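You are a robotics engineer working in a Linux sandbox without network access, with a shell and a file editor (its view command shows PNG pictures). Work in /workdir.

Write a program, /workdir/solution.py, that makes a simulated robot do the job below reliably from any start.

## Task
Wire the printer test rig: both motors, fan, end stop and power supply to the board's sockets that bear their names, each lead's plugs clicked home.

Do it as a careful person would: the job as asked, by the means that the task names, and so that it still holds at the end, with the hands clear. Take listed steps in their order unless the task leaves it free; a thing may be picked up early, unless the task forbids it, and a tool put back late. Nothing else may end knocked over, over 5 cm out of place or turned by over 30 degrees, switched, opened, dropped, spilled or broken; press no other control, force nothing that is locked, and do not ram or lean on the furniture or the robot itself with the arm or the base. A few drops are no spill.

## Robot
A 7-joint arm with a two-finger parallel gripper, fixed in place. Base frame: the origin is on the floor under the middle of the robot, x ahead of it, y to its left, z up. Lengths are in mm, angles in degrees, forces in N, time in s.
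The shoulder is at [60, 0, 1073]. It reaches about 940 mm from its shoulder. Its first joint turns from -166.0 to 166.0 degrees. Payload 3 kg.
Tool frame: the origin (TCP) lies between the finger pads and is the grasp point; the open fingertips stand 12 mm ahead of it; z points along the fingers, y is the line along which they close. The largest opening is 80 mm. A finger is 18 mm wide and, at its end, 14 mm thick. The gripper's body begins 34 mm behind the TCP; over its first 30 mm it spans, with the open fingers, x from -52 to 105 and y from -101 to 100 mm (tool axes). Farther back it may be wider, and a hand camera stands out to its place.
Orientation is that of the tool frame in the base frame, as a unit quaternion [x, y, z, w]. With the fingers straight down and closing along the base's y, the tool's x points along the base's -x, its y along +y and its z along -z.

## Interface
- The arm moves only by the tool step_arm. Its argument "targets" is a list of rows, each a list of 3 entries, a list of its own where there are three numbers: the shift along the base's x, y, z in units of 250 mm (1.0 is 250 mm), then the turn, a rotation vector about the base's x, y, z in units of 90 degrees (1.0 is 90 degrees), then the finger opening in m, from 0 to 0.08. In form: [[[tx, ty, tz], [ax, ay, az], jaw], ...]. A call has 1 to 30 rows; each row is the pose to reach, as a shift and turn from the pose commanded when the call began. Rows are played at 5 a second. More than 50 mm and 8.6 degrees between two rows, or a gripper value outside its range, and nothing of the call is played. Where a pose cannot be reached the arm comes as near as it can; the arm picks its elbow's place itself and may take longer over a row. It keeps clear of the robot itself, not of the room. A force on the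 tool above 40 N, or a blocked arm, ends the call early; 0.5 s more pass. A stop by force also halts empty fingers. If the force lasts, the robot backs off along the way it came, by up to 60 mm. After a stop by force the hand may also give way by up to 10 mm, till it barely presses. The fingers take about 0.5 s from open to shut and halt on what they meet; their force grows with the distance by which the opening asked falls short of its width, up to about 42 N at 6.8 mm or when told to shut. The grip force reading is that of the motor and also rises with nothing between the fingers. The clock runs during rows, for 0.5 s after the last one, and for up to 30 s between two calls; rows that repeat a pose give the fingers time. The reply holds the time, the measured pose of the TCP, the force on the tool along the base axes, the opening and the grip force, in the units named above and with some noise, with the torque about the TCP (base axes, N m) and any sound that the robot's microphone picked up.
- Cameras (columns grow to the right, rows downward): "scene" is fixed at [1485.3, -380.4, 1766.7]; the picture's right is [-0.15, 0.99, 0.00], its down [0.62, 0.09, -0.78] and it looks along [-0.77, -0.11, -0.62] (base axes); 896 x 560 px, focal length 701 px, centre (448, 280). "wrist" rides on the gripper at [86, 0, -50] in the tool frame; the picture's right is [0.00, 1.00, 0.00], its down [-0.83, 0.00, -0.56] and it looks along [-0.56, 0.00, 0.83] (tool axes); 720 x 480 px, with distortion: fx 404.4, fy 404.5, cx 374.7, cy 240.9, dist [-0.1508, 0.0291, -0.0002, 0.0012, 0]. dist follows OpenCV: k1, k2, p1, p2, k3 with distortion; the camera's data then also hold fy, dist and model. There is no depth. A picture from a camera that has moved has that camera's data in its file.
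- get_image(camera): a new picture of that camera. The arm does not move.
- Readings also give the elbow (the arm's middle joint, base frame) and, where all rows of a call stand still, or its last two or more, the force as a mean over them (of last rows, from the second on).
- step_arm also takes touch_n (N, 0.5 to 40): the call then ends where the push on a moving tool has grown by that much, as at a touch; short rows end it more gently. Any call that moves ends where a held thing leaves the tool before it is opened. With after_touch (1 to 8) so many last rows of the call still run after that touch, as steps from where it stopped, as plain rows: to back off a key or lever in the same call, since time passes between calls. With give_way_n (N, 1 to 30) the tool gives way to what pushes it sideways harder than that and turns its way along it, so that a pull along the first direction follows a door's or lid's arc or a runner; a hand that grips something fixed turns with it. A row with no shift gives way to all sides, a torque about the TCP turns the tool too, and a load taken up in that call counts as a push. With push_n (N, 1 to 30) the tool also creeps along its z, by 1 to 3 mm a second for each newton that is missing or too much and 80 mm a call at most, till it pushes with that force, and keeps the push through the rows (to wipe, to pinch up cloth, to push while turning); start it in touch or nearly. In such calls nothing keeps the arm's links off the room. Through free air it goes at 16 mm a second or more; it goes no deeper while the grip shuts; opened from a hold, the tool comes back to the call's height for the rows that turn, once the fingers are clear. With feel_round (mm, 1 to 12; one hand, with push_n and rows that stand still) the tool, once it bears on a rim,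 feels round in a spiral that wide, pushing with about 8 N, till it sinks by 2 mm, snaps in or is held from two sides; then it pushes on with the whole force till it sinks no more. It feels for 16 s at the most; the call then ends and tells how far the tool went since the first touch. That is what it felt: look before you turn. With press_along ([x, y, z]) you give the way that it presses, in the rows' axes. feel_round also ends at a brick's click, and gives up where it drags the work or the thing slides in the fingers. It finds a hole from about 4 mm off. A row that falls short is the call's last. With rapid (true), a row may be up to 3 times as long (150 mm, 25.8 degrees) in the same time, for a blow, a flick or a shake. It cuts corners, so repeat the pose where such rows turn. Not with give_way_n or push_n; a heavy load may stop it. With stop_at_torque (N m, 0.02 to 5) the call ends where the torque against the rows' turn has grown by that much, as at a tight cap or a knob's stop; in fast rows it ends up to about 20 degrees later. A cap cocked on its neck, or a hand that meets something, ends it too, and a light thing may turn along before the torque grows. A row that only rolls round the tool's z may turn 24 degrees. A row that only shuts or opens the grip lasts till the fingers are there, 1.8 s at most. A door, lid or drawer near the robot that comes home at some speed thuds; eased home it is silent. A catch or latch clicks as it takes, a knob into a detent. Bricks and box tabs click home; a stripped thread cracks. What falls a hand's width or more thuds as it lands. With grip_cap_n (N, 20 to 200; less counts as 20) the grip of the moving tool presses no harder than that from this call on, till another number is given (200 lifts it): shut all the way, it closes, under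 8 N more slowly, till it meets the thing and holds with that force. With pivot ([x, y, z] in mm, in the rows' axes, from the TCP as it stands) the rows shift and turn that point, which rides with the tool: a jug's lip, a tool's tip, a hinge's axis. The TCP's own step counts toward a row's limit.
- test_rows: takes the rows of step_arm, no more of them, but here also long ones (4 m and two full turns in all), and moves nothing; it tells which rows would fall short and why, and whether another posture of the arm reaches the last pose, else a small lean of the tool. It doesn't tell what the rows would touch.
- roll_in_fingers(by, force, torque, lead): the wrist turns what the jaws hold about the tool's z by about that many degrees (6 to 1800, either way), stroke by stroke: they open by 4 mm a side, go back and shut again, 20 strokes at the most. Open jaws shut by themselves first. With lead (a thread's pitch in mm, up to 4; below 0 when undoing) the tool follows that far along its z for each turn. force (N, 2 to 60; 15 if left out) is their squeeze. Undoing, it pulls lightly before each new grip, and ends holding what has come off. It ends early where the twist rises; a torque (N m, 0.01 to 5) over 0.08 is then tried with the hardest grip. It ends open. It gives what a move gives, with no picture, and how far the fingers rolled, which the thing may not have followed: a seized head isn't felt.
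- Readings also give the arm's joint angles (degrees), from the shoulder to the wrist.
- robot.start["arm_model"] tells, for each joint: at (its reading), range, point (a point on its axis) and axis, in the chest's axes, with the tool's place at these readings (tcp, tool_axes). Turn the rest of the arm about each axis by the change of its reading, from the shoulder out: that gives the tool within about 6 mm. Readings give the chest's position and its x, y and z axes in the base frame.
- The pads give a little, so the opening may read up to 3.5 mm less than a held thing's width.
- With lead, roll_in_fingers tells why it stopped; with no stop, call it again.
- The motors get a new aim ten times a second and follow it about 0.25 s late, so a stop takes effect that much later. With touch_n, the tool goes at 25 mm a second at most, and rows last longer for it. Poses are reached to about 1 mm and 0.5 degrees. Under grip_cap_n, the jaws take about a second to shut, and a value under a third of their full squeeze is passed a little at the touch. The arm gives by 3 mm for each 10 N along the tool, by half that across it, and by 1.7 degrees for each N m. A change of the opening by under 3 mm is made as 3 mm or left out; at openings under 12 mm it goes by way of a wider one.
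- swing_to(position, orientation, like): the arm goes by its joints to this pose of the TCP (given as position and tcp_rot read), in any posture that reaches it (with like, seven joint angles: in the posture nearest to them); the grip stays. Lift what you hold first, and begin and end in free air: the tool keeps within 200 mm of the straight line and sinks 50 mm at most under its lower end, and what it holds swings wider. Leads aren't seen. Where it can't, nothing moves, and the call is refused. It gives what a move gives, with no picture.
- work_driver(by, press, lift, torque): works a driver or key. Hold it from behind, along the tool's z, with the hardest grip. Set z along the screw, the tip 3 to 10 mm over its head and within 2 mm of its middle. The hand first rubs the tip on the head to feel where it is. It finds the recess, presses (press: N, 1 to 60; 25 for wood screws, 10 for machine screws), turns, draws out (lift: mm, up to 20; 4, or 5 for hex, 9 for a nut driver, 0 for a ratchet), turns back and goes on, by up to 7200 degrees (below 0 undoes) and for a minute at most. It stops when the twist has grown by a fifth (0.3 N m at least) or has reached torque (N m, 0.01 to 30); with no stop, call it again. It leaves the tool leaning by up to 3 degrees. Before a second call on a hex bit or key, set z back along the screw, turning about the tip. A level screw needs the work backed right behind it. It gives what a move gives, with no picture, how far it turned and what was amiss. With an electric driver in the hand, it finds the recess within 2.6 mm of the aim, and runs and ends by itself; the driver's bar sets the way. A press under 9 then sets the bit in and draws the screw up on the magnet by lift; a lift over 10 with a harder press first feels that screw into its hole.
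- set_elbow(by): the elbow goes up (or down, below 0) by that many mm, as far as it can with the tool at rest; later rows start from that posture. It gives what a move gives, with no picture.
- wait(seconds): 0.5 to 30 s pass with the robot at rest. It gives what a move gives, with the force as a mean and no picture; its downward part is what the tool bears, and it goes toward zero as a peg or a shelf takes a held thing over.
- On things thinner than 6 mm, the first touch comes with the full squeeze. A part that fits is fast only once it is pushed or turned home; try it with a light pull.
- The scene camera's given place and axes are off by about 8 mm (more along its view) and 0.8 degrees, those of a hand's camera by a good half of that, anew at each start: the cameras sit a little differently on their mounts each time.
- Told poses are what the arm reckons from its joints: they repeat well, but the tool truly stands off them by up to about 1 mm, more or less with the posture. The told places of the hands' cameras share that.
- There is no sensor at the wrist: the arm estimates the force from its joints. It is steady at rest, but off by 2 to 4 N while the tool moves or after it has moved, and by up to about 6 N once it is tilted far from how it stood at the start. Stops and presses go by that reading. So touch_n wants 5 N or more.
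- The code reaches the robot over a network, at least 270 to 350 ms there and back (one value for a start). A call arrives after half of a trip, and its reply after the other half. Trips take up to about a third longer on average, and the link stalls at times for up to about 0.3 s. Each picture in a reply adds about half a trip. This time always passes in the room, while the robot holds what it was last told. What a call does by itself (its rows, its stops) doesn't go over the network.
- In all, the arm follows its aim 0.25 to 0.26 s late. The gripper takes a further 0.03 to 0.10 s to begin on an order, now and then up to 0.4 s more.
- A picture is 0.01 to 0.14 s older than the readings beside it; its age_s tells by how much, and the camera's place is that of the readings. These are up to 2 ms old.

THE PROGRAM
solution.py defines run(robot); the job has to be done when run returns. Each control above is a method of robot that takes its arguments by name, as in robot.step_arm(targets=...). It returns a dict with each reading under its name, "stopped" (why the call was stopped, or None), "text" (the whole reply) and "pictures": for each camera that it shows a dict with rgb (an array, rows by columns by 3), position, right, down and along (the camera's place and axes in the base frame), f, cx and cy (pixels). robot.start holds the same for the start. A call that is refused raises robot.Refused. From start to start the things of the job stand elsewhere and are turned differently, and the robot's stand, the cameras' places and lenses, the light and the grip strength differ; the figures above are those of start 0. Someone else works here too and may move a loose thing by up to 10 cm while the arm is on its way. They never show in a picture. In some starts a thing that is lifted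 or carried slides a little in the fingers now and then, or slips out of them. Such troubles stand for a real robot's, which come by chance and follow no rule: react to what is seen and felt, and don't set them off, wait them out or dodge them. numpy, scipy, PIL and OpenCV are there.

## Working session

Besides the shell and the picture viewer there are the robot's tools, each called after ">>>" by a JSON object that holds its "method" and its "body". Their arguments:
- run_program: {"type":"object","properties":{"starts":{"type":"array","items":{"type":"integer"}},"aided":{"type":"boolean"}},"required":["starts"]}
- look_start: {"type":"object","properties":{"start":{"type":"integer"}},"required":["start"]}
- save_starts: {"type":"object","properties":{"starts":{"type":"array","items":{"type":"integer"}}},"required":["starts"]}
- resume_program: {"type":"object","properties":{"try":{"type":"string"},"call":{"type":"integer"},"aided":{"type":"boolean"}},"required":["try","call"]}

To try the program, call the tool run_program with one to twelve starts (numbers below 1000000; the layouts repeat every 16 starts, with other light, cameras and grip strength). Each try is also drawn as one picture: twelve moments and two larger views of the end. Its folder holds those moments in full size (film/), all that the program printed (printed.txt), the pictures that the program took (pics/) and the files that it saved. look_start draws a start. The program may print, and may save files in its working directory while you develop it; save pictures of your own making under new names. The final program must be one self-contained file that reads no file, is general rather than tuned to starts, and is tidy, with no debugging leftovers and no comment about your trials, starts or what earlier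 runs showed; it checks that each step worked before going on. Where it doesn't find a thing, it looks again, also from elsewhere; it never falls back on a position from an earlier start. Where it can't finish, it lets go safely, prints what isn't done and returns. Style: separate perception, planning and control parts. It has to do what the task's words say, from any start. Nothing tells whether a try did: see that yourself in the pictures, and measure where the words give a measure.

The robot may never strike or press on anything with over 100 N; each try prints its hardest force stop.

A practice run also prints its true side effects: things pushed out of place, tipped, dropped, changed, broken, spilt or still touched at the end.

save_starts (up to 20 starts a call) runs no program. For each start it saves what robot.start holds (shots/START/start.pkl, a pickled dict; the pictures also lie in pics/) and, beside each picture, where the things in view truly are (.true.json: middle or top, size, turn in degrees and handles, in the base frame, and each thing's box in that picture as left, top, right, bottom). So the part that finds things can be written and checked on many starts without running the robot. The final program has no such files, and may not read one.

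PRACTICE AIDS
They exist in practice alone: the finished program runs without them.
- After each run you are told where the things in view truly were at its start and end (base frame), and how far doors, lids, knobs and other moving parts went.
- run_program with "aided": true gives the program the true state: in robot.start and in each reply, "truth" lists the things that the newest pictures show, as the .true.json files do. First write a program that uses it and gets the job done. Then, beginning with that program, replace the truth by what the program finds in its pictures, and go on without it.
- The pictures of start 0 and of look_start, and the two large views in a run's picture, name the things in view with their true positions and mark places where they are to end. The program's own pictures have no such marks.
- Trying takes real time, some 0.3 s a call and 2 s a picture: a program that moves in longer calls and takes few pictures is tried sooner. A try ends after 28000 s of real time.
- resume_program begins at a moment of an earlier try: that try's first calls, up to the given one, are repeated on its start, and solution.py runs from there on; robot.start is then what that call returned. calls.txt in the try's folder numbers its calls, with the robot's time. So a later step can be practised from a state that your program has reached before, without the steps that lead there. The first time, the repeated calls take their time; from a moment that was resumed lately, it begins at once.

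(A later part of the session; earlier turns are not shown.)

```bash
cd /workdir; cat src/e_job.py
```

```text
class Setback(Exception):
    """A step didn't work; the job may go on with another try."""


class OutOfReach(Setback):
    """A plug can't be had where it lies."""


SEARCH = [(40, 300, 0), (40, -330, 0), (40, 0, 20), (40, -480, 0), (40, 450, 0), (140, 260, 0), (140, -300, 0)]
ABOVE_CORDS = 200                               # the fingertips pass over the wired leads from this height on
HANGING = np.array([33, 0, -205.0])             # where a lead's other plug hangs from a level hand with no yaw
TRIES = 14
GRIP = 32                                       # N: holds a plug against its socket's catch, yet lets it swivel
# Where the nose feels for a socket's mouth, off the aim: the camera is least sure along its line of sight.
PROBES = [(0, 0), (2, 0), (-2, 0), (4, 0), (-4, 0), (1, 1.6), (1, -1.6), (-1.5, 1.6), (-1.5, -1.6), (6, 0), (-6, 0)]
# The push (N) and the plug's tilt, try by try: the catch only takes a plug that is straight to a few degrees.
PUSHES = [(16, 0), (16, 4), (16, -4), (17, 8), (17, -8), (20, 0), (20, 5), (20, -5), (20, 12), (20, -12)]


class Job:
    def __init__(self, robot):
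        self.arm = Arm(robot)
        self.shoulder = np.add(robot.start['chest position'], robot.start['arm_model']['point'][1])
        self.plan = Planner(self.shoulder)
        self.tool_from_camera = camera_pose(robot.start['pictures']['wrist']).inv @ self.arm.pose
        self.mount, self.gains = Pose(), np.ones(3)
        self.lead = LEADS[0]                    # the lead that is being wired
        self.held = None                        # the pose of its plug in the tool frame
        self.places = {}                        # where a lead's loose plug was last seen or put
        self.search = list(SEARCH)              # where else to look, the last place that had a lead first
        self.layings = Counter()                # how often a lead's second plug has been set down to wait
        self.missed = []                        # the grasps that have failed
        self.pops = 0                           # the plugs that were heard coming out and are accounted for

    @property
    def tether(self):
        return self.plan.tether(self.lead)

    def points(self, opening=0.0):
        """The hand and the plug in it."""
        hand = hand_points(max(self.arm.width, opening))
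        return hand if self.held is None else np.concatenate([hand, self.held(plug_points(self.lead))])

    # ---- moving

    def go(self, *waypoints, mm=45.0, **options):
        poses, last = [], self.arm.aim
        for pose in waypoints:
            if norm(pose.p - last.p) + norm(pose.R - last.R) > 0.01:
                poses += self.plan.between(last, pose, mm)
            last = pose
        return self.arm.follow(poses, **options)

    def move(self, *waypoints, **options):
        if not self.go(*waypoints, **options):
            raise Setback(self.arm.hitch)

    def travel(self, goal, least=0.0, via=(), **options):
        """Goes there over whatever stands between, or by the waypoints given; no lower than least on the way."""
        start, plan = self.arm.aim, self.plan
        points = self.points(options.get('jaw', 0))
        if not via and norm(goal.p - start.p) + norm(turn_vector(goal.R @ start.R.T)) < 50:
            self.move(*plan.way(start, goal, points, least), **options)
        else:
            way = [*via, goal] if via else plan.way(plan.level(start), plan.level(goal), points, least)
            self.move(*map(plan.level, [start, *way]), goal, **options)

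    def carry(self, goal):
        """Takes the held plug there; a cord that is fast is led so that it doesn't wind round the fingers."""
        start, tether, via = self.arm.aim, self.tether, []
        if tether is not None and (norm((goal.p - start.p)[:2]) > 50 or abs(winding(goal, tether) - winding(start, tether)) > 180):
            yaw = hand_angles(goal.R)[0]
            over = Pose(hand_turn(yaw), tether + turn(Z, yaw) @ [-50, 0, 145])
            via = [start + Z * max(0, 105 - start.p[2]), over, goal + Z * max(0, 125 - goal.p[2])]
        self.travel(goal, via=via, mm=30)

    def carry_hanging(self, goal, spot):
        """Lifts the whole lead by the held plug, sets its other plug down at the spot and goes on to the goal."""
        start = self.arm.aim
        low = Pose(goal.R, spot - turn(Z, hand_angles(goal.R)[0]) @ HANGING)
        crossing = self.plan.plugged and start.p[1] * low.p[1] < 0
        up, over = (Pose(pose.R, [*pose.p[:2], (ABOVE_CORDS - 20 if crossing else 100) - HANGING[2]]) for pose in (start, low))
        self.travel(self.plan.level(over), via=[up], mm=35, rest=5)
        way = goal.p - low.p
        arc = [low + way * [np.sin(a), np.sin(a), 1 - np.cos(a)] for a in np.linspace(0, np.pi / 2, 14, endpoint=False)]
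        self.travel(goal, via=arc, mm=25)
        self.places[self.lead] = spot

    def unwind(self):
        """The shoulder winds up over many moves; this sets it straight again, high above the rig."""
        arm, plan = self.arm, self.plan
        high = plan.level(Pose(DOWN, [-40, np.clip(arm.aim.p[1], -200, 200), 330]))
        joints, bearing = arm.reply['joint angles'], plan.posture(arm.aim).azimuth + heading(arm.frame.R[:, 0])
        if abs(joints[0] - bearing) > 65 or abs(joints[2]) > 75:
            self.travel(high, ABOVE_CORDS)
            arm.change_posture(plan.plain_joints(high) + np.eye(7)[0] * heading(arm.frame.R[:, 0]))

    # ---- looking

    def view(self):
        arm = self.arm
        view = View(arm.picture(), arm.frame, self.mount, self.gains)
        view.add_hand(arm.frame.inv @ view.told @ self.tool_from_camera, arm.width)
        return view

    def look(self, target, distance=260, yaw=0):
        """Three views of a place, side by side."""
        self.unwind()
        middle = self.plan.view(target, distance, yaw)
        side = middle.R[:, 1] * 75 * (np.sign(middle.R[:, 1] @ (self.arm.aim.p - middle.p)) or 1)
        poses = [self.plan.eased(pose) for pose in (middle + side, middle, middle + -side)]
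        self.travel(poses[0], ABOVE_CORDS, jaw=80)
        views = [self.view()]
        for pose in poses[1:]:
            self.go(pose)
            views.append(self.view())
        return views

    def work_in(self, frame):
        self.arm.work_in(frame)
        self.plan.shoulder = frame.inv(self.shoulder)

    def find_rig(self):
        arm = self.arm
        lookouts = [Pose(hand_turn(yaw), turn(Z, yaw) @ [reach, 0, BENCH_HEIGHT + 370])
                    for reach in (520, 420) for yaw in (0, -35, 35, -70, 70)]
        for lookout in [None] + lookouts:
            if lookout:
                self.go(lookout)
            guess = spot_rig(View(arm.picture() if lookout else arm.robot.start['pictures']['wrist']))
            if guess is None:
                continue
            self.work_in(rig_pose(*guess))
            pictures = []
            for yaw, lean, y in ((-55, 0, -20), (0, -22, 0), (55, 0, 20), (0, 15, 50), (0, 15, -50)):
                self.go(self.plan.view((35, y, 30), 270, yaw, lean), jaw=80, rest=1)
                pictures.append(arm.picture())
            survey = survey_rig(pictures, guess)
            if survey:
                frame, self.mount, self.gains = survey
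                self.work_in(frame)
                return
            self.work_in(Pose())
        raise Setback('the rig was not found')

    def find_loose(self):
        """The views that show loose plugs of the lead, and those plugs."""
        tether = self.tether
        known = [self.places[self.lead]] if self.lead in self.places else []
        around = self.search if tether is None else [tether * [1, 1, 0] + [30, y, 0] for y in (0, 130, -130)]
        for place in known + around:
            if tether is not None and norm((place - tether)[:2]) > CORD_LENGTH:
                continue
            views = self.look(place)
            plugs = find_plugs(views, self.lead, self.plan.plugged)
            if plugs:
                self.search.sort(key=lambda other: other is not place)
                self.places[self.lead] = plugs[0].pose(PLUG_MIDDLE)
                return views, [sighting.pose for sighting in plugs]
        raise OutOfReach('no loose plug was found')

    def measure(self, doubt, *others):
        """Looks how the plug sits between the pads: as expected, as one of the others or, failing that, anyhow."""
        arm = self.arm
        if not arm.grips:
            raise Setback('the plug is not in the hand')
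        view = self.view()
        seen = find_held(view, self.lead, self.held, arm.width, doubt)
        rivals = [find_held(view, self.lead, other, arm.width, doubt) for other in others]
        if max(sighting.score for sighting in [seen] + rivals) < 0.55:
            guesses = [slipped(self.held, 0, 0, 0, angle - stand_angle(self.held)) for angle in (10, 50, 90)]
            rivals += [find_held(view, self.lead, guess, arm.width, 4.0) for guess in guesses]
        self.held = max([seen] + [rival for rival in rivals if rival.score > seen.score + 0.12], key=lambda s: s.score).pose
        return view

    # ---- taking and leaving a plug

    def pick(self, socket):
        """Picks a loose plug of the lead for that socket."""
        plan, lead = self.plan, self.lead
        views, plugs = self.find_loose()
        options = [(plan.grasp(plug, leads_near(views, plug), socket, self.missed), plug) for plug in plugs]
        options = [(grasp.cost + abs(plug.p[1]) / 40, grasp, plug) for grasp, plug in options
                   if grasp and (self.tether is None or grasp.cost < HOPELESS)]
        if not options:
            raise OutOfReach('no plug can be gripped where it lies')
        _, grasp, plug = min(options, key=lambda option: option[0])
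        self.travel(grasp.pose + grasp.approach * -APPROACH, self.arm.aim.p[2], jaw=50)
        seen = refine_plug(views + [self.view()], lead, plug)
        if seen.score < 0.5:
            raise Setback('the plug has moved')
        grasp = plan.grasp_with(seen.pose, grasp.pose.R, grasp.width, grasp.opening) or grasp
        self.move(grasp.pose + grasp.approach * -20, mm=15, jaw=grasp.opening)
        self.missed.append(grasp.pose)
        self.take(grasp.pose, grasp.width, grasp.held)
        self.move(self.arm.aim + Z * 30, mm=15)
        self.measure(2.0)
        self.missed.clear()

    def take(self, pose, width, held):
        """Feels its way to the pose and shuts the fingers on a plug of that width."""
        arm = self.arm
        if not self.go(pose, mm=5, touch_n=8) and norm(arm.pose.p - pose.p) > 4.5:
            raise Setback('something is in the way of the fingers')
        arm.follow([], jaw=0, rest=1, grip_cap_n=GRIP)
        if not arm.grips or abs(arm.width - width + 0.5) > 1.5:
            raise Setback('the fingers did not close squarely on the plug')
        self.held = arm.pose.inv @ pose @ held

    def release(self, spare=4.5):
        """Lets go and draws the hand out along its fingers and up."""
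        arm = self.arm
        arm.follow([Pose(arm.aim.R, arm.pose.p)])
        arm.follow([], jaw=max(arm.width, 11) + spare, rest=1)
        self.held = None
        if arm.aim.p[2] < ABOVE_CORDS:
            self.go(arm.aim + arm.aim.R[:, 2] * -25, mm=12)
            self.go(self.plan.eased(arm.aim + Z * 90), mm=30)

    def grip_seated(self, socket):
        """Takes hold of the plug in that socket."""
        self.plan.plugged.discard(socket)
        held = upright(self.plan.plug_angle(socket))
        homes = self.plan.insertions(held, socket)
        self.plan.plugged.add(socket)
        if not homes:
            raise Setback('the plug can not be reached in its socket')
        self.travel(homes[0] + homes[0].R[:, 2] * -35, ABOVE_CORDS, jaw=23)
        self.take(homes[0], 16, held)

    def unplug(self, socket):
        self.grip_seated(socket)
        pops = self.arm.sounds['pop']
        self.plan.plugged.discard(socket)
        self.move(self.arm.aim + Z * 25, mm=5)
        self.pops += min(1, self.arm.sounds['pop'] - pops)
        self.measure(1.5)

    def put_down(self):
        """Lays the held plug down on a free, level place."""
        arm, lead, cord = self.arm, self.lead, self.tether
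        if cord is None:
            y = self.places.get(lead, arm.aim.p)[1]
            spot = np.array([10, np.copysign(max(abs(y), 240), y), 0])
            cord = spot + [130, np.copysign(50, y), 0]
        else:
            spot = np.array(PARKING[lead.board if lead.board in self.plan.plugged else lead.device][0], float)
        pose = self.plan.lay_down(self.points(24), self.held, spot, cord)
        if self.tether is None and abs(arm.aim.p[1]) < 180:
            self.carry_hanging(pose + Z * 30, cord)
        self.carry(pose + Z * 30)
        self.go(pose, mm=5, touch_n=8)
        self.places[lead] = spot
        self.release(16)

    def let_go(self):
        """Frees the hand after a setback."""
        arm = self.arm
        if arm.grips and self.held is not None:
            try:
                self.move(arm.aim + Z * 15, mm=8)
                self.put_down()
                return
            except Setback as setback:
                print(f'{self.lead.name}: while putting it down, {setback}')
        self.release(8)

    # ---- standing a plug up and plugging it in

    def stand_up(self, socket):
        """Turns the plug between the pads till it points nearly along the fingers."""
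        arm = self.arm
        flatter = slipped(self.held, 0, 0, 0, np.clip(90 - stand_angle(self.held), -12, 0))
        swing = self.plan.swing(self.lead, self.held, socket, arm.aim.p) or self.plan.swing(self.lead, flatter, socket, arm.aim.p)
        if not swing:
            raise Setback('the plug can not be stood up as it is held')
        start = swing.pose(0) + Y * 3
        if self.tether is None and norm((start.p - arm.aim.p)[:2]) > 220:
            self.carry_hanging(start + Z * 20, np.array([30, np.sign(start.p[1]) * 250, 0]))
        self.carry(start + Z * 20)
        if not self.go(start, mm=5, touch_n=8) and norm(arm.pose.p - start.p) > 2:
            raise Setback('something is in the way of the plug')
        step, give = 0, 3.0
        for _ in range(swing.last // 2 + 5):
            self.move(swing.pose(step, 3) + Y * -give, mm=4, rest=1)
            step, give = max(step, swing.step_at(arm.pose)), max(0.0, arm.pose.p[1] - arm.aim.p[1])
            if step == swing.last or give > 15:
                break
        clear = Pose(arm.aim.R, arm.pose.p) + Y * 5
        self.move(clear, clear + Z * 20, mm=10)
        before, self.held = self.held, swing.plugs[step]
        self.measure(1.5, before)

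    def home(self, socket):
        """The hand's pose with the held plug home in the socket."""
        homes = self.plan.insertions(self.held, socket, self.tether)
        if not homes:
            raise Setback('the plug can not go in as it is held')
        return homes[0]

    def insert(self, socket, sweep=0):
        """Takes the held plug to the socket and pushes it in; tells whether it clicked home."""
        arm = self.arm
        self.carry(self.home(socket) + Z * 20)
        if sweep:
            self.sweep(self.home(socket), X * sweep)
        mouth = find_mouth(self.measure(1.0), socket, Pose(), 3)
        home = self.home(socket)
        sideways = home.R[:, 1]
        if mouth is not None:
            home = home + sideways * (sideways @ (mouth - SOCKETS[socket].top))
        home = self.feel_mouth(home)
        if home and self.push(home):
            self.plan.plugged.add(socket)
            self.release()
            return True
        self.move(Pose(arm.aim.R, arm.pose.p) + Z * 20, mm=5)
        self.measure(2.5)
        return False

    def sweep(self, home, way):
        """Draws the nose that way close over the socket, which pushes off a cord that lies there."""
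        poses = [home + way * along + Z * up for along, up in ((-22, 30), (-22, 9.5), (22, 9.5), (0, 9.5), (0, 20))]
        if min(self.plan.clearance(pose(self.points())) for pose in poses) > 0.5 and max(map(self.plan.strain, poses)) < 1:
            self.move(*poses, mm=6)

    def feel_mouth(self, home):
        """Sets the nose down lightly here and there; gives the home pose over the place where it sinks in."""
        arm = self.arm
        shifts = np.array(PROBES) @ [np.cross(home.R[:, 1], Z), home.R[:, 1]]
        heights = []
        for shift in shifts:
            self.set_down(home + shift)
            heights.append(arm.pose.p[2])
            if heights[-1] < home.p[2] + 3.6:
                return None
            sunk = np.array(heights) < min(max(heights) - 0.6, min(heights) + 0.6)
            if len(heights) > 2 and sunk.any():
                return home + shifts[:len(sunk)][sunk].mean(0)
        return None

    def set_down(self, home):
        """Brings the nose down on the socket, too lightly for the plug to slip."""
        clear = home + Z * 9.5
        self.move(Pose(home.R, [*self.arm.aim.p[:2], clear.p[2]]), clear, home + Z * 3, mm=3.3, rest=2)

    def push(self, home):
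        """Pushes the held plug against the catch and rocks it about its tip; tells whether it clicked home."""
        arm = self.arm
        snaps = arm.sounds['snap']
        self.set_down(home)
        tip = (arm.aim @ self.held)(Z * NOSE_LENGTH)
        sink = 0.0
        for force, tilt in PUSHES[:1] + PUSHES:
            sink += np.clip((force - arm.force[2]) / 3.8, -1, 3)
            R = turn(home.R[:, 1], tilt)
            self.go(Pose(R, tip - R @ tip) @ (home + Z * 3) + Z * -sink, mm=1.5, rest=2)
            if arm.sounds['snap'] > snaps:
                return True
            if arm.hitch or (arm.pose @ self.held)(Z * NOSE_LENGTH)[2] < tip[2] - 3.5:
                break
        return False

    # ---- the whole job

    def open_ends(self, lead):
        return [name for name in (lead.board, lead.device) if name not in self.plan.plugged]

    def connect(self, anew):
        """Brings one more plug of the lead home; or, to lay the lead anew, takes out the one that is in."""
        lead, plan = self.lead, self.plan
        if anew:
            self.unplug(lead.board if lead.board in plan.plugged else lead.device)
        if self.tether is None:
            layings = plan.layings(lead)
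            socket, parking = layings[self.layings[lead] % len(layings)]
        else:
            socket, parking = self.open_ends(lead)[0], None
        if not anew:
            self.pick(socket)
        for sweep in (0, 1, -1):
            for _ in range(3):
                if stand_angle(self.held) > plan.plug_angle(socket) + READY:
                    self.stand_up(socket)
            if parking is not None:
                self.carry_hanging(self.home(socket) + Z * 20, parking)
                self.layings[lead] += 1
                parking = None
            if self.insert(socket, sweep):
                return
        raise Setback('the plug did not click home')

    def wire(self, lead):
        """Goes on till both plugs are home; where the second one fails and fails, the lead is laid anew."""
        self.lead, failures = lead, 0
        for _ in range(TRIES):
            if not self.open_ends(lead):
                return
            try:
                self.connect(self.tether is not None and failures >= 3)
                failures = 0
            except Setback as setback:
                print(f'{lead.name}: {setback}')
                failures = 0 if self.tether is None else failures + (3 if isinstance(setback, OutOfReach) else 1)
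                self.let_go()
            if self.arm.sounds['pop'] > self.pops:
                self.check()

    def feels_plug(self, socket):
        """Whether the fingers find a plug in that socket; where they can't get to it, it is taken to be there."""
        try:
            self.grip_seated(socket)
        except Setback:
            pass
        empty = self.arm.width < 9
        self.release()
        return not empty

    def check(self):
        """Looks which plugs are still in their sockets, and feels for those that are in doubt."""
        popped = self.arm.sounds['pop'] > self.pops
        self.pops = self.arm.sounds['pop']
        views = self.look((35, 0, 30), 290)
        for lead in LEADS:
            for socket in sorted({lead.board, lead.device} & self.plan.plugged):
                state = socket_state(views, lead, socket)
                if (state == 'empty' or (state == 'hidden' and popped)) and not self.feels_plug(socket):
                    print(f'{lead.name}: it has come out of {socket}')
                    self.plan.plugged.discard(socket)

    def wire_all(self):
        self.find_rig()
        for _ in range(4):
            try:
                for lead in LEADS:
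                    self.wire(lead)
                self.check()
            except Setback as setback:
                print(f'The check was cut short: {setback}')
                self.let_go()
                continue
            if len(self.plan.plugged) == len(SOCKETS):
                break
        self.go(self.plan.level(Pose(self.arm.aim.R, [*self.arm.aim.p[:2], ABOVE_CORDS + 60])))


def run(robot):
    job = Job(robot)
    try:
        job.wire_all()
    except (Setback, robot.Refused) as trouble:
        print(f'Stopped: {trouble}')
        job.let_go()
    undone = [f'{lead.name} at {socket}' for lead in LEADS for socket in job.open_ends(lead)]
    print('Not done: ' + ', '.join(undone) if undone else 'All ten plugs have clicked home.')
```

```bash
cd /workdir; cat src/a_model.py src/c_plan.py src/d_ctrl.py
```

```text
"""Wire the printer test rig: five leads, each from a socket of the board to the part of that name.

The plugs lie flat and the sockets face up.  So each plug is picked from above, stood up between the
finger pads by drawing its nose along an upright face of the rig, measured in the hand and pushed home.

Lengths are in mm and angles in degrees.  Once the rig is found, everything is in the rig's frame: the
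origin on the bench under the board's middle socket, x towards the motors, y along the row, z up.
"""
import itertools
import re
from collections import Counter, namedtuple

import cv2
import numpy as np
from scipy.optimize import least_squares
from scipy.spatial.transform import Rotation

# ======================================================================================================
# Geometry
# ======================================================================================================

X, Y, Z = np.eye(3)
norm = np.linalg.norm


def turn(axis, degrees):
    return Rotation.from_rotvec(np.asarray(axis, float) * degrees, degrees=True).as_matrix()


def turn_vector(matrix):
    return Rotation.from_matrix(matrix).as_rotvec(degrees=True)


def heading(v):
    return np.degrees(np.arctan2(v[1], v[0]))


def wrap(angle, middle=0.0):
    return (angle - middle + 180) % 360 - 180 + middle


class Pose:
    """A rigid placement: turn R, then shift p."""

    def __init__(self, R=np.eye(3), p=(0, 0, 0)):
        self.R, self.p = np.asarray(R, float), np.asarray(p, float)

    @staticmethod
    def of(six):
        return Pose(turn(six[3:6], 1), six[:3])

    def __call__(self, points):
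        return np.asarray(points, float) @ self.R.T + self.p

    def __matmul__(self, other):
        return Pose(self.R @ other.R, self(other.p))

    def __add__(self, shift):
        return Pose(self.R, self.p + shift)

    @property
    def inv(self):
        return Pose(self.R.T, -self.R.T @ self.p)


DOWN = np.diag([-1.0, 1.0, -1.0])


def hand_turn(yaw, lean=0.0, roll=0.0):
    """Fingers down; a positive lean tips the hand over to its camera's side."""
    return turn(Z, yaw) @ turn(Y, -lean) @ turn(X, roll) @ DOWN


def hand_angles(R):
    yaw, pitch, roll = Rotation.from_matrix(R @ DOWN).as_euler('ZYX', degrees=True)
    return np.array([yaw, -pitch, roll])


def box(x0, x1, y0, y1, z0, z1):
    return np.array([[x0, y0, z0], [x1, y1, z1]], float)


def corners(block):
    return np.array(list(itertools.product(*block.T)))


def skin(block, step):
    """Points all over the surface of a box."""
    axes = [np.linspace(lo, hi, int(np.ceil((hi - lo) / step)) + 1) for lo, hi in block.T]
    grid = np.stack(np.meshgrid(*axes), -1).reshape(-1, 3)
    return grid[((grid == block[0]) | (grid == block[1])).any(1)]


def box_distance(points, block):
    """Signed distance of points from a box."""
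    d = np.maximum(block[0] - points, points - block[1])
    return norm(np.maximum(d, 0), axis=-1) + np.minimum(d.max(-1), 0)


# ======================================================================================================
# What the things are like
# ======================================================================================================

Socket = namedtuple('Socket', 'top height mouth colour')
Lead = namedtuple('Lead', 'name colour nose board device')

SOCKETS = {
    'board X MOTOR': Socket((0, -66, 25.2), 10.6, (6, 14), 'white'),
    'board END STOP': Socket((0, -33, 25.2), 10.6, (7, 10), 'white'),
    'board FAN': Socket((0, 0, 25.2), 10.6, (6, 7), 'red'),
    'board Y MOTOR': Socket((0, 33, 25.2), 10.6, (6, 14), 'white'),
    'board POWER': Socket((0, 66, 25.2), 10.6, (8, 12), 'yellow'),
    'END STOP': Socket((-0.8, -128, 24), 13, (7, 10), 'white'),
    'FAN': Socket((63.2, -104, 24), 15, (6, 7), 'red'),
    'Y MOTOR': Socket((83, -38, 60), 9, (6, 14), 'white'),
    'X MOTOR': Socket((83, 42, 60), 9, (6, 14), 'white'),
    'POWER SUPPLY': Socket((19.2, 133, 50), 9, (8, 12), 'yellow'),
}
# In this order no cord comes to lie over a socket that is still to be filled.
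LEADS = [
    Lead('Y motor lead', 'green', (13, 5), 'board Y MOTOR', 'Y MOTOR'),
    Lead('fan lead', 'red', (6, 5), 'board FAN', 'FAN'),
    Lead('power lead', 'yellow', (11, 7), 'board POWER', 'POWER SUPPLY'),
    Lead('X motor lead', 'blue', (13, 5), 'board X MOTOR', 'X MOTOR'),
    Lead('end stop lead', 'white', (9, 6), 'board END STOP', 'END STOP'),
]
CORD_LENGTH = 240

PARTS = {
    'plate': box(-37.5, 132.5, -170, 170, 0, 9),
    'board': box(-35, 40, -85, 85, 0, 14.6),
    'heat sinks': box(22, 36, -76, 76, 0, 22),
    'switch board': box(-10, 10, -161, -110, 0, 11),
    'switch': box(-7, 12, -161, -146, 0, 19),
    'fan': box(79, 120, -146, -105, 0, 19),
    'right motor': box(72, 117, -59, -17, 0, 51),
    'left motor': box(72, 117, 21, 63, 0, 51),
    'supply': box(-5, 123, 102, 164, 0, 41),
}
PARTS.update({name: box(s.top[0] - 8, s.top[0] + 8, s.top[1] - 9.5, s.top[1] + 9.5, 0, s.top[2])
              for name, s in SOCKETS.items()})
LABELS = [box(-27, -14, -157, -101, 0, 9.2), box(-27, -14, 102, 164, 0, 9.2), box(55, 69, -150, -117, 0, 9.2),
          box(54, 68, -67, -9, 0, 9.2), box(54, 68, 13, 71, 0, 9.2), box(-32, -10, -80, 82, 0, 14.8)]
BENCH = box(-2000, 2000, -2000, 2000, -100, 0)
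BEHIND_RIG = [box(175, 500, -200, 420, 0, 40), box(175, 500, -25, 75, 0, 100)]

# A plug's frame: the origin in the body's front face, x across its width, z along the nose.
PLUG_BODY = box(-8, 8, -5.5, 5.5, -20, 0)
PLUG_RELIEF = box(-3, 3, -3, 3, -26, -20)
PLUG_MIDDLE = np.array([0, 0, -10.0])
NOSE_LENGTH = 7


def nose_box(lead):
    w, t = lead.nose
    return box(-w / 2, w / 2, -t / 2, t / 2, 0, NOSE_LENGTH)


def seated(socket, flip=1):
    """The pose of a plug that is home in that socket."""
    return Pose(np.array([[0, flip, 0], [flip, 0, 0], [0, 0, -1]]), SOCKETS[socket].top)


# The arm: the lengths between its joints, the angle that the forearm's offset makes, the last joint's middle.
UPPER_ARM, FOREARM, WRIST_OFFSET, HAND_LENGTH = 326.6, 392.8, 88, 207
FOREARM_OFFSET, TWIST_MIDDLE = 12.1, -45

# The hand, in the tool frame.
PAD = box(-9, 9, 0, 14, -11, 12)
HAND_BLOCKS = [box(-19, 19, -101, 101, -100, -35), box(-52, -19, -18, 18, -88, -50),
               box(-45, 48, -45, 45, -200, -110)]
CAMERA_OUTLINE = np.array([[103, -56], [115, -76], [94, -90], [30, -103], [77, -71], [103, -56]], float)
CAMERA_AT, CAMERA_ALONG = np.array([86, 0, -50.0]), np.array([-0.56, 0, 0.83])


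def stand_angle(held):
    """By how much the nose of a plug with that pose in the tool frame points off the fingers, camera-wards."""
    return np.degrees(np.arctan2(held.R[0, 2], held.R[2, 2]))


def pad_patch(held):
    """Middle and area of the patch where the pads cover a plug with that pose in the tool frame."""
    x, z = np.meshgrid(np.arange(-8.5, 9), np.arange(-10.5, 12))
    patch = np.c_[x.ravel(), np.zeros(x.size), z.ravel()]
    patch = patch[box_distance(held.inv(patch + [0, held(PLUG_MIDDLE)[1], 0]), PLUG_BODY) <= 0]
    return (patch.mean(0) if len(patch) else np.zeros(3)), len(patch)


def finger_blocks(opening):
    blocks = []
    for block in (PAD, box(-9, 9, 0, 20, -18, -11), box(-10, 10, 0, 26, -35, -18)):
        near = block + [0, opening / 2, 0]
        blocks += [near, np.sort(near * [1, -1, 1], axis=0)]
    return blocks


# ======================================================================================================
# Planning
# ======================================================================================================

Grasp = namedtuple('Grasp', 'pose approach opening width held cost')
Wall = namedtuple('Wall', 'point height')
Posture = namedtuple('Posture', 'azimuth stretch bend twist')

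STAND_ANGLES = (25, 21, 17, 13, 9, 5)           # between the fingers and a plug that has been stood up
READY = 11                                      # how far off that angle a plug still goes in with ease
STEEPEST = 105                                  # the greatest angle from which it can be stood up
OVERSHOOT = 2                                   # makes up for the pads' give while a plug is stood up
LEAST_BEND = 16                                 # with a straighter wrist the arm's last joints wind up
MOST_CANT = (23, 33)                            # beyond it the pads jam on a plug's edges: across its width, its thickness
BODY_MARGIN = 3
APPROACH = 45                                   # the length of the straight way in to a grasp
HOPELESS = 20                                   # the cost of a grasp that only serves to move a plug
# Level places within a cord's length of each socket, where the lead's other plug can wait.
PARKING = {
    'board Y MOTOR': [(80, 126, 41)], 'Y MOTOR': [(50, -180, 0)],
    'board FAN': [(80, 126, 41)], 'FAN': [(55, -225, 0)],
    'board POWER': [(50, 222, 0), (90, 130, 41)], 'POWER SUPPLY': [(45, 245, 0)],
    'board X MOTOR': [(55, -225, 0), (-5, -220, 0)], 'X MOTOR': [(85, 135, 41)],
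    'board END STOP': [(50, -200, 0), (-10, -195, 0)], 'END STOP': [(35, -245, 0)],
}
GRASP_ANGLES = np.array(list(itertools.product(range(0, 360, 10), (-30, -20, -10, 0, 8, 16, 24, 32), range(-24, 25, 8))))
GRASP_TURNS = np.array([hand_turn(*angles) for angles in GRASP_ANGLES])


def hand_body_points():
    grow = np.array([[-BODY_MARGIN], [BODY_MARGIN]])
    rim = np.concatenate([np.linspace(a, b, 8) for a, b in zip(CAMERA_OUTLINE, CAMERA_OUTLINE[1:])])
    camera = [np.c_[rim[:, 0] + 1, np.full(len(rim), y), rim[:, 1] + BODY_MARGIN] for y in (-15, -5, 5, 15)]
    return np.concatenate([skin(b + grow, step) for b, step in zip(HAND_BLOCKS, (9, 10, 25))] + camera)


HAND_BODY = hand_body_points()


def hand_points(opening):
    return np.concatenate([skin(b, 4.6) for b in finger_blocks(opening)] + [HAND_BODY])


def plug_points(lead):
    return np.concatenate([skin(PLUG_BODY, 5), skin(nose_box(lead), 4)])


def upright(angle, across=0):
    """The best pose in the tool frame for a plug that is held across its width (0) or its thickness (1)."""
    R = turn(Y, angle) @ turn(Z, 0 if across else 90)
    return Pose(R, [-1, 0, 8] - R @ PLUG_MIDDLE)


def winding(pose, tether):
    """How far a cord has to go round the fingers from the held plug to the place where it is fast."""
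    return 0.0 if tether is None else wrap(heading(tether - pose.p) - hand_angles(pose.R)[0])


def swivel(held, degrees):
    """A held plug after a small turn by a push on its nose: it turns about a point behind the pads' patch."""
    R = turn(Y, degrees)
    centre = pad_patch(held)[0] - Z * 3
    return Pose(R, centre - R @ centre) @ held


class Swing:
    """How the hand turns a held plug about its nose, which is hooked behind a wall that looks along y."""

    def __init__(self, lead, held, goal, wall, lean, shallower):
        self.wall, self.turns, self.tips, self.depths, self.plugs = wall, [], [], [], []
        nose = corners(nose_box(lead))[1::2]
        tip = nose[np.argmax(held(nose) @ turn(Y, stand_angle(held)) @ X)]
        start, end = stand_angle(held), goal - OVERSHOOT
        for angle in np.linspace(start, end, max(2, int((start - end) / 4) + 2)):
            R = hand_turn(90, np.interp(angle - end, (0, 50), (min(lean, end + 6), lean)))
            held = swivel(held, angle - stand_angle(held))
            self.turns.append(R)
            self.plugs.append(held)
            self.tips.append(held(tip) * [1, 0, 1])
            self.depths.append(min(np.interp(angle - end, (10, 45), (5, 7)) - shallower, wall.height - np.ptp(held(nose) @ R[2])))
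        self.last = len(self.turns) - 1

    def pose(self, step, ahead=0):
        """The hand's pose that pushes the plug on by some steps, yet stays as low as the step that it is at."""
        k = min(step + ahead, self.last)
        R = self.turns[k]
        aside, down = R @ self.tips[k], R @ self.tips[step] + Z * self.depths[step]
        return Pose(R, self.wall.point - [*aside[:2], down[2]])

    def step_at(self, pose):
        """How many steps the wall must have turned the plug with the hand at that pose."""
        return max(0, int((pose(self.tips)[:, 1] < self.wall.point[1] + 0.4).sum()) - 1)


class Planner:
    """Knows what stands where and what the arm reaches; works out poses and ways for the hand."""

    def __init__(self, shoulder):
        self.shoulder = shoulder
        self.plugged = set()

    # ---- room and reach

    def clearance(self, points):
        """The least distance from the points to the bench, the rig and the plugs that are in."""
        blocks = [BENCH, *PARTS.values(), *BEHIND_RIG]
        for name in self.plugged:
            blocks += [box(-5.5, 5.5, -8, 8, 0, 20) + SOCKETS[name].top, box(-3, 3, -3, 3, 20, 29) + SOCKETS[name].top]
        points = points[points[:, 2] < 130]
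        if not len(points):
            return 30.0
        low, high = points.min(0) - 30, points.max(0) + 30
        near = [b for b in blocks if (b[0] < high).all() and (b[1] > low).all()]
        return min([30.0] + [box_distance(points[points[:, 2] < b[1, 2] + 30], b).min(initial=30) for b in near])

    def yaw_middle(self, p):
        """The hand's yaw at which its last joint is in the middle of its range."""
        return heading(p - self.shoulder) - TWIST_MIDDLE

    def posture(self, pose):
        """With the elbow up: the wrist's bearing and distance from the shoulder, its bend and the last joint."""
        along = pose.R[:, 2]
        flange = pose.p - HAND_LENGTH * along - self.shoulder
        forearm, first = flange, None
        for _ in range(4):
            outward = forearm - along * (forearm @ along)
            wrist = flange - WRIST_OFFSET * outward / norm(outward)
            stretch, azimuth = norm(wrist), heading(wrist)
            d = np.clip(stretch, 100, UPPER_ARM + FOREARM - 1)
            at_wrist = np.arccos((d * d + FOREARM ** 2 - UPPER_ARM ** 2) / (2 * d * FOREARM))
            slope = np.arcsin(wrist[2] / stretch) - at_wrist - np.radians(FOREARM_OFFSET)
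            forearm = np.r_[wrist[:2] / norm(wrist[:2]) * np.cos(slope), np.sin(slope)]
            bend = np.degrees(np.arccos(forearm @ along))
            first = first or Posture(azimuth, stretch, 0.0, wrap(azimuth - hand_angles(pose.R)[0], TWIST_MIDDLE))
            if bend < 12 or forearm @ outward < 0:
                return first._replace(bend=bend * np.sign(forearm @ outward))
        twist = np.degrees(np.arctan2(outward @ pose.R[:, 1], -outward @ pose.R[:, 0]))
        return Posture(azimuth, stretch, bend, wrap(twist, TWIST_MIDDLE))

    def strain(self, pose):
        """Under 0 where the arm takes the pose with ease, over 1 where it can't."""
        _, stretch, bend, twist = self.posture(pose)
        return max((stretch - 692) / 20, (250 - stretch) / 25, (LEAST_BEND - bend) / 30, (abs(twist - TWIST_MIDDLE) - 145) / 14)

    def eased(self, pose):
        """The pose, leaning as much more as the reach asks, or as much less as keeps the wrist bent."""
        across = turn(Z, heading(pose.p - self.shoulder)) @ Y
        leaning = [Pose(turn(across, -more) @ pose.R, pose.p) for more in sorted(range(-48, 41, 4), key=abs)]
        return next((pose for pose in leaning if self.strain(pose) <= 0), None) or min(leaning, key=self.strain)

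    def level(self, pose):
        """The pose with the fingers as nearly straight down as the arm takes with ease."""
        return self.eased(Pose(hand_turn(hand_angles(pose.R)[0]), pose.p))

    def plain_joints(self, pose):
        """About the joint angles for that pose with the elbow up and the shoulder not wound."""
        azimuth, _, bend, twist = self.posture(pose)
        return [azimuth, 0, 0, 110, 0, bend, twist]

    def plug_angle(self, socket):
        """The stand angle with which a plug is best brought to that socket."""
        homes = {angle: seated(socket) @ upright(angle).inv for angle in STAND_ANGLES}
        return min(homes, key=lambda angle: max(0.0, self.strain(Pose(hand_turn(0, angle), homes[angle].p))))

    def between(self, a, b, mm=45.0, degrees=8.0):
        """Poses from a (not included) to b, which keep the last joint within its range."""
        ends = [hand_angles(pose.R) for pose in (a, b)]
        for angles, pose in zip(ends, (a, b)):
            angles[0] = wrap(angles[0], self.yaw_middle(pose.p - HAND_LENGTH * pose.R[:, 2]))
        change = ends[1] - ends[0]
        swing = np.hypot(abs(change[0]) + abs(change[2]), change[1])
        n = max(1, int(np.ceil(max(norm(b.p - a.p) / mm, swing / degrees))))
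        return [Pose(hand_turn(*(ends[0] + change * k / n)), a.p + (b.p - a.p) * k / n) for k in range(1, n + 1)]

    def way(self, start, goal, points, least=0.0, margin=8.0):
        """Waypoints up, across and down, no higher than it takes to keep the points clear."""
        for z in np.arange(max(least, min(start.p[2], goal.p[2])), 300, 10):
            a, b = (pose + Z * max(0, z - pose.p[2]) for pose in (start, goal))
            if all(self.clearance(pose(points)) >= margin for pose in self.between(a, b, 15, 10)):
                return [a, b, goal]
        return [start, goal]

    def view(self, target, distance, yaw=0.0, lean=0.0):
        """The hand's pose that has the target in the middle of its picture; it leans as its reach asks."""
        turns = [hand_turn(yaw, lean + more) for more in sorted(range(-30, 41, 5), key=abs)]
        poses = [Pose(R, np.asarray(target, float) - R @ (CAMERA_AT + distance * CAMERA_ALONG)) for R in turns]
        return min(poses, key=lambda pose: max(0.0, self.strain(pose)))

    def tether(self, lead):
        """Where the lead's cord is fast, if one of its plugs is in."""
        for name in (lead.board, lead.device):
            if name in self.plugged:
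                return seated(name)([0, 0, PLUG_RELIEF[0, 2]])
        return None

    # ---- picking

    def grasp(self, plug, others, socket, missed):
        """The best way to pick that plug for that socket, or None; it shuns other leads' points and missed grasps."""
        best_angle = self.plug_angle(socket)
        narrow = 4.0 if self.insertions(upright(best_angle, 1), socket) else HOPELESS
        choices = []
        for (_, lean, roll), R in zip(GRASP_ANGLES, turn(Z, heading(-plug.R[:, 2])) @ GRASP_TURNS):
            held = Pose(R.T @ plug.R)
            across = int(np.argmax(abs(held.R[1, :2])))
            skew = np.degrees(np.arccos(min(1.0, abs(held.R[1, across]))))
            angle = stand_angle(held)
            canted = np.degrees(np.arctan2(abs(held.R[1, 1 - across]), abs(held.R[1, across])))
            if skew > 38 or canted > MOST_CANT[across] or abs(angle) > 125:
                continue
            work = 1.5 + max(0, angle - 90) / 5 if best_angle < angle < STEEPEST else HOPELESS
            if abs(angle - best_angle) < READY:
                work = 0.0
            work += sum(4 for pose in missed if norm(pose.p - plug.p) < 25 and norm(pose.R - R) < 0.4)
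            choices.append((work + (skew / 12) ** 2 + abs(lean) / 30 + abs(roll) / 10 + narrow * across, R, across, skew))
        best = None
        for cost, R, across, skew in sorted(choices, key=lambda choice: choice[0]):
            if best and cost >= best.cost:
                break
            width = 2 * PLUG_BODY[1, across]
            for spare, more in ((12, 0.0), (6, 1.0)):
                grasp = self.grasp_with(plug, R, width, width + spare + skew / 3, others)
                if grasp and (not best or cost + more + grasp.cost < best.cost):
                    best = grasp._replace(cost=cost + more + grasp.cost)
        return best

    def grasp_with(self, plug, R, width, opening, others=np.zeros((0, 3))):
        """The deepest grasp with the hand so turned; its cost is that of its flaws."""
        angle = stand_angle(Pose(R.T @ plug.R))
        sideways = R @ turn(Y, angle - 90 * np.sign(angle)) @ Z
        pose = Pose(R, plug([0, 0, -13]) - R[:, 2] * 6.3)
        if self.strain(pose) > 1:
            return None
        hand = hand_points(opening)
        for _ in range(5):
            missing = 1.0 - self.clearance(pose(hand))
            if missing < 0.05:
                break
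            pose = pose + R[:, 2] * -max(0.4, missing)
        held = self.squared(pose.inv @ plug)
        area = pad_patch(held)[1]
        if missing >= 0.05 or area < 80:
            return None
        for approach in (sideways, R[:, 2]):
            if min(self.clearance((pose + approach * -back)(hand)) for back in (8, 18, 30, APPROACH)) >= 0.9:
                between = box(-10, 10, -opening / 2 - 15, opening / 2 + 15, -25, 16)
                in_the_way = (box_distance(pose.inv(others), between) < 0).sum()
                cost = max(0, 140 - area) / 12 + 2 * max(0, self.strain(pose)) + min(8, np.sqrt(in_the_way))
                return Grasp(pose, approach, opening, width, held, cost)
        return None

    def lay_down(self, points, held, spot, cord):
        """The hand's pose that has the held plug just over a spot: nearly lying, its tail to where its cord goes."""
        flat, yaw = float(np.clip(stand_angle(held) - 90, -30, 30)), heading(cord - spot)
        choices = sorted(itertools.product(range(-150, 151, 15), range(0, 61, 5)), key=lambda c: abs(c[0]) + 2 * c[1])
        poses = [Pose(hand_turn(yaw + aside, flat + more), spot) for aside, more in choices if flat + more <= 40]
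        lowered = []
        for pose in sorted(poses, key=lambda pose: max(0.0, self.strain(pose)))[:40]:
            pose = pose + (Z * 25 - pose.R @ held(PLUG_MIDDLE))
            for _ in range(6):
                pose = pose + Z * (1.5 - self.clearance(pose(points)))
            lowered.append(pose)
            if pose(held(corners(PLUG_BODY)))[:, 2].min() < spot[2] + 9:
                return pose
        return min(lowered, key=lambda pose: pose.p[2])

    @staticmethod
    def squared(held):
        """A plug's pose in the tool frame once the pads have closed on it."""
        across = int(np.argmax(abs(held.R[1, :2])))
        axis = held.R[:, across] * np.sign(held.R[1, across])
        R = Rotation.align_vectors([Y], [axis])[0].as_matrix() @ held.R
        return Pose(R, held(PLUG_MIDDLE) * [1, 0, 1] - R @ PLUG_MIDDLE)

    # ---- standing a plug up between the pads

    def walls(self):
        """Upright faces of the rig that look to the left, over which the hand leans with a well bent wrist."""
        for name, socket in SOCKETS.items():
            if name not in self.plugged:
                yield Wall(socket.top + Y * 9.5, socket.height)
        yield Wall(np.r_[56, PARTS['supply'][1, 1:]], 30)

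    def swing(self, lead, held, socket, near):
        """The best way to stand up a plug that is near that place for that socket, or None."""
        hand, goal, tether = hand_points(16), self.plug_angle(socket), self.tether(lead)
        found = []
        for wall in self.walls():
            for lean, shallower in itertools.product((48, 42, 36, 31), (0, 1.5)):
                slant = stand_angle(held) - lean
                if slant > 64 or (lean == 48 and slant < 48):
                    continue
                swing = Swing(lead, held, goal, wall, lean, shallower)
                poses = [swing.pose(0) + [0, 3, 15], swing.pose(swing.last)] + [swing.pose(k) for k in range(0, swing.last, 3)]
                wound = abs(winding(poses[1], tether))
                if tether is not None and norm((poses[0].p - tether)[:2]) + wound / 4 > CORD_LENGTH - 55:
                    break
                strain = max(self.strain(pose) for pose in poses)
                poses += [swing.pose(k, 3) + Z * 1.5 for k in range(0, swing.last, 3)]
                if strain > 1 or min(swing.depths) < 2.5 or any(self.clearance(pose(hand)) < 0.7 for pose in poses):
                    continue
                detour = norm((wall.point - near)[:2]) + (0 if tether is None else norm((wall.point - SOCKETS[socket].top)[:2]))
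                cost = detour / 70 + max(0, slant - 45) / 5 + 7 - max(swing.depths) + 3 * max(0, strain) + max(0, wound - 150) / 10
                found.append((cost, swing))
        return min(found, key=lambda f: f[0])[1] if found else None

    def layings(self, lead):
        """The sockets that may take the lead's first plug, each with a place for the second one to wait."""
        found = []
        for first, second in ((lead.board, lead.device), (lead.device, lead.board)):
            self.plugged.add(first)
            if first == lead.board or self.swing(lead, upright(85) + [4, 0, -1.5], second, SOCKETS[first].top):
                found += [(first, np.array(spot, float)) for spot in PARKING[first]]
            self.plugged.discard(first)
        return found

    # ---- plugging in

    def insertions(self, held, socket, tether=None):
        """The hand's poses with the held plug home in the socket, the best first."""
        centred = held + Y * -held(PLUG_MIDDLE)[1]
        hand = hand_points(abs(held.R[1]) @ [16, 11, 0] + 3)
        found = []
        for flip in (1, -1):
            pose = seated(socket, flip) @ centred.inv
            room = min(self.clearance((pose + Z * up)(hand)) for up in (0, 15))
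            if room > -0.7 and self.strain(pose) <= 1:
                cost = max(0, self.strain(pose)) + abs(hand_angles(pose.R)[0]) / 30 + abs(winding(pose, tether)) / 90
                found.append((cost, seated(socket, flip) @ held.inv))
        return [pose for _, pose in sorted(found, key=lambda f: f[0])]


# ======================================================================================================
# Control
# ======================================================================================================

class Arm:
    """Moves the hand through poses that are given in the working frame."""

    def __init__(self, robot):
        self.robot = robot
        self.reply = robot.start
        self.frame = Pose()
        self.jaw = min(80.0, self.reply['width'])
        self.aim = self.pose
        self.sounds = Counter()
        self.hitch = None                       # why the last move ended early

    @property
    def pose(self):
        told = Pose(Rotation.from_quat(self.reply['tcp_rot']).as_matrix(), self.reply['position'])
        return self.frame.inv @ told

    @property
    def width(self):
        return self.reply['width']

    @property
    def grips(self):
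        return self.width > 8 and self.width - self.jaw > 0.5 and self.reply['grip_force'] > 5

    @property
    def force(self):
        return self.frame.R.T @ np.asarray(self.reply.get('mean force', self.reply['ft_force']), float)

    def work_in(self, frame):
        self.aim = frame.inv @ self.frame @ self.aim
        self.frame = frame

    def row(self, pose):
        shift = self.frame.R @ (pose.p - self.aim.p) / 250
        swing = self.frame.R @ turn_vector(pose.R @ self.aim.R.T) / 90
        return [shift.tolist(), swing.tolist(), self.jaw / 1000]

    def note(self, reply):
        """Takes in the reply to a move; tells whether the move came to its end."""
        self.reply = reply
        self.sounds.update(re.findall('snap|pop', str(reply.get('heard', ''))))
        self.hitch = reply['stopped'] or ('a pose is out of reach' if 'out of reach' in reply['text'] else None)
        if self.hitch:
            self.aim = self.pose
        return not self.hitch

    def follow(self, poses, jaw=None, rest=0, **options):
        """Plays the poses as rows; tells whether they were all reached without a stop."""
        if jaw is not None:
            self.jaw = float(np.clip(jaw, 0, 80))
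        poses = list(poses) or [self.aim]
        poses += poses[-1:] * rest
        while poses:
            n = 1
            while n < min(30, len(poses)) and norm(turn_vector(poses[n].R @ self.aim.R.T)) < 165:
                n += 1
            if not self.note(self.robot.step_arm(targets=[self.row(pose) for pose in poses[:n]], **options)):
                return False
            self.aim, poses = poses[n - 1], poses[n:]
        return True

    def change_posture(self, joints):
        """Keeps the hand's pose and takes the posture that is nearest to those joint angles, if there is a way."""
        try:
            self.note(self.robot.swing_to(position=list(self.reply['position']), orientation=list(self.reply['tcp_rot']),
                                          like=[float(angle) for angle in joints]))
        except self.robot.Refused:
            pass
        self.aim = self.pose

    def picture(self, camera='wrist'):
        return self.robot.get_image(camera=camera)['pictures'][camera]
```

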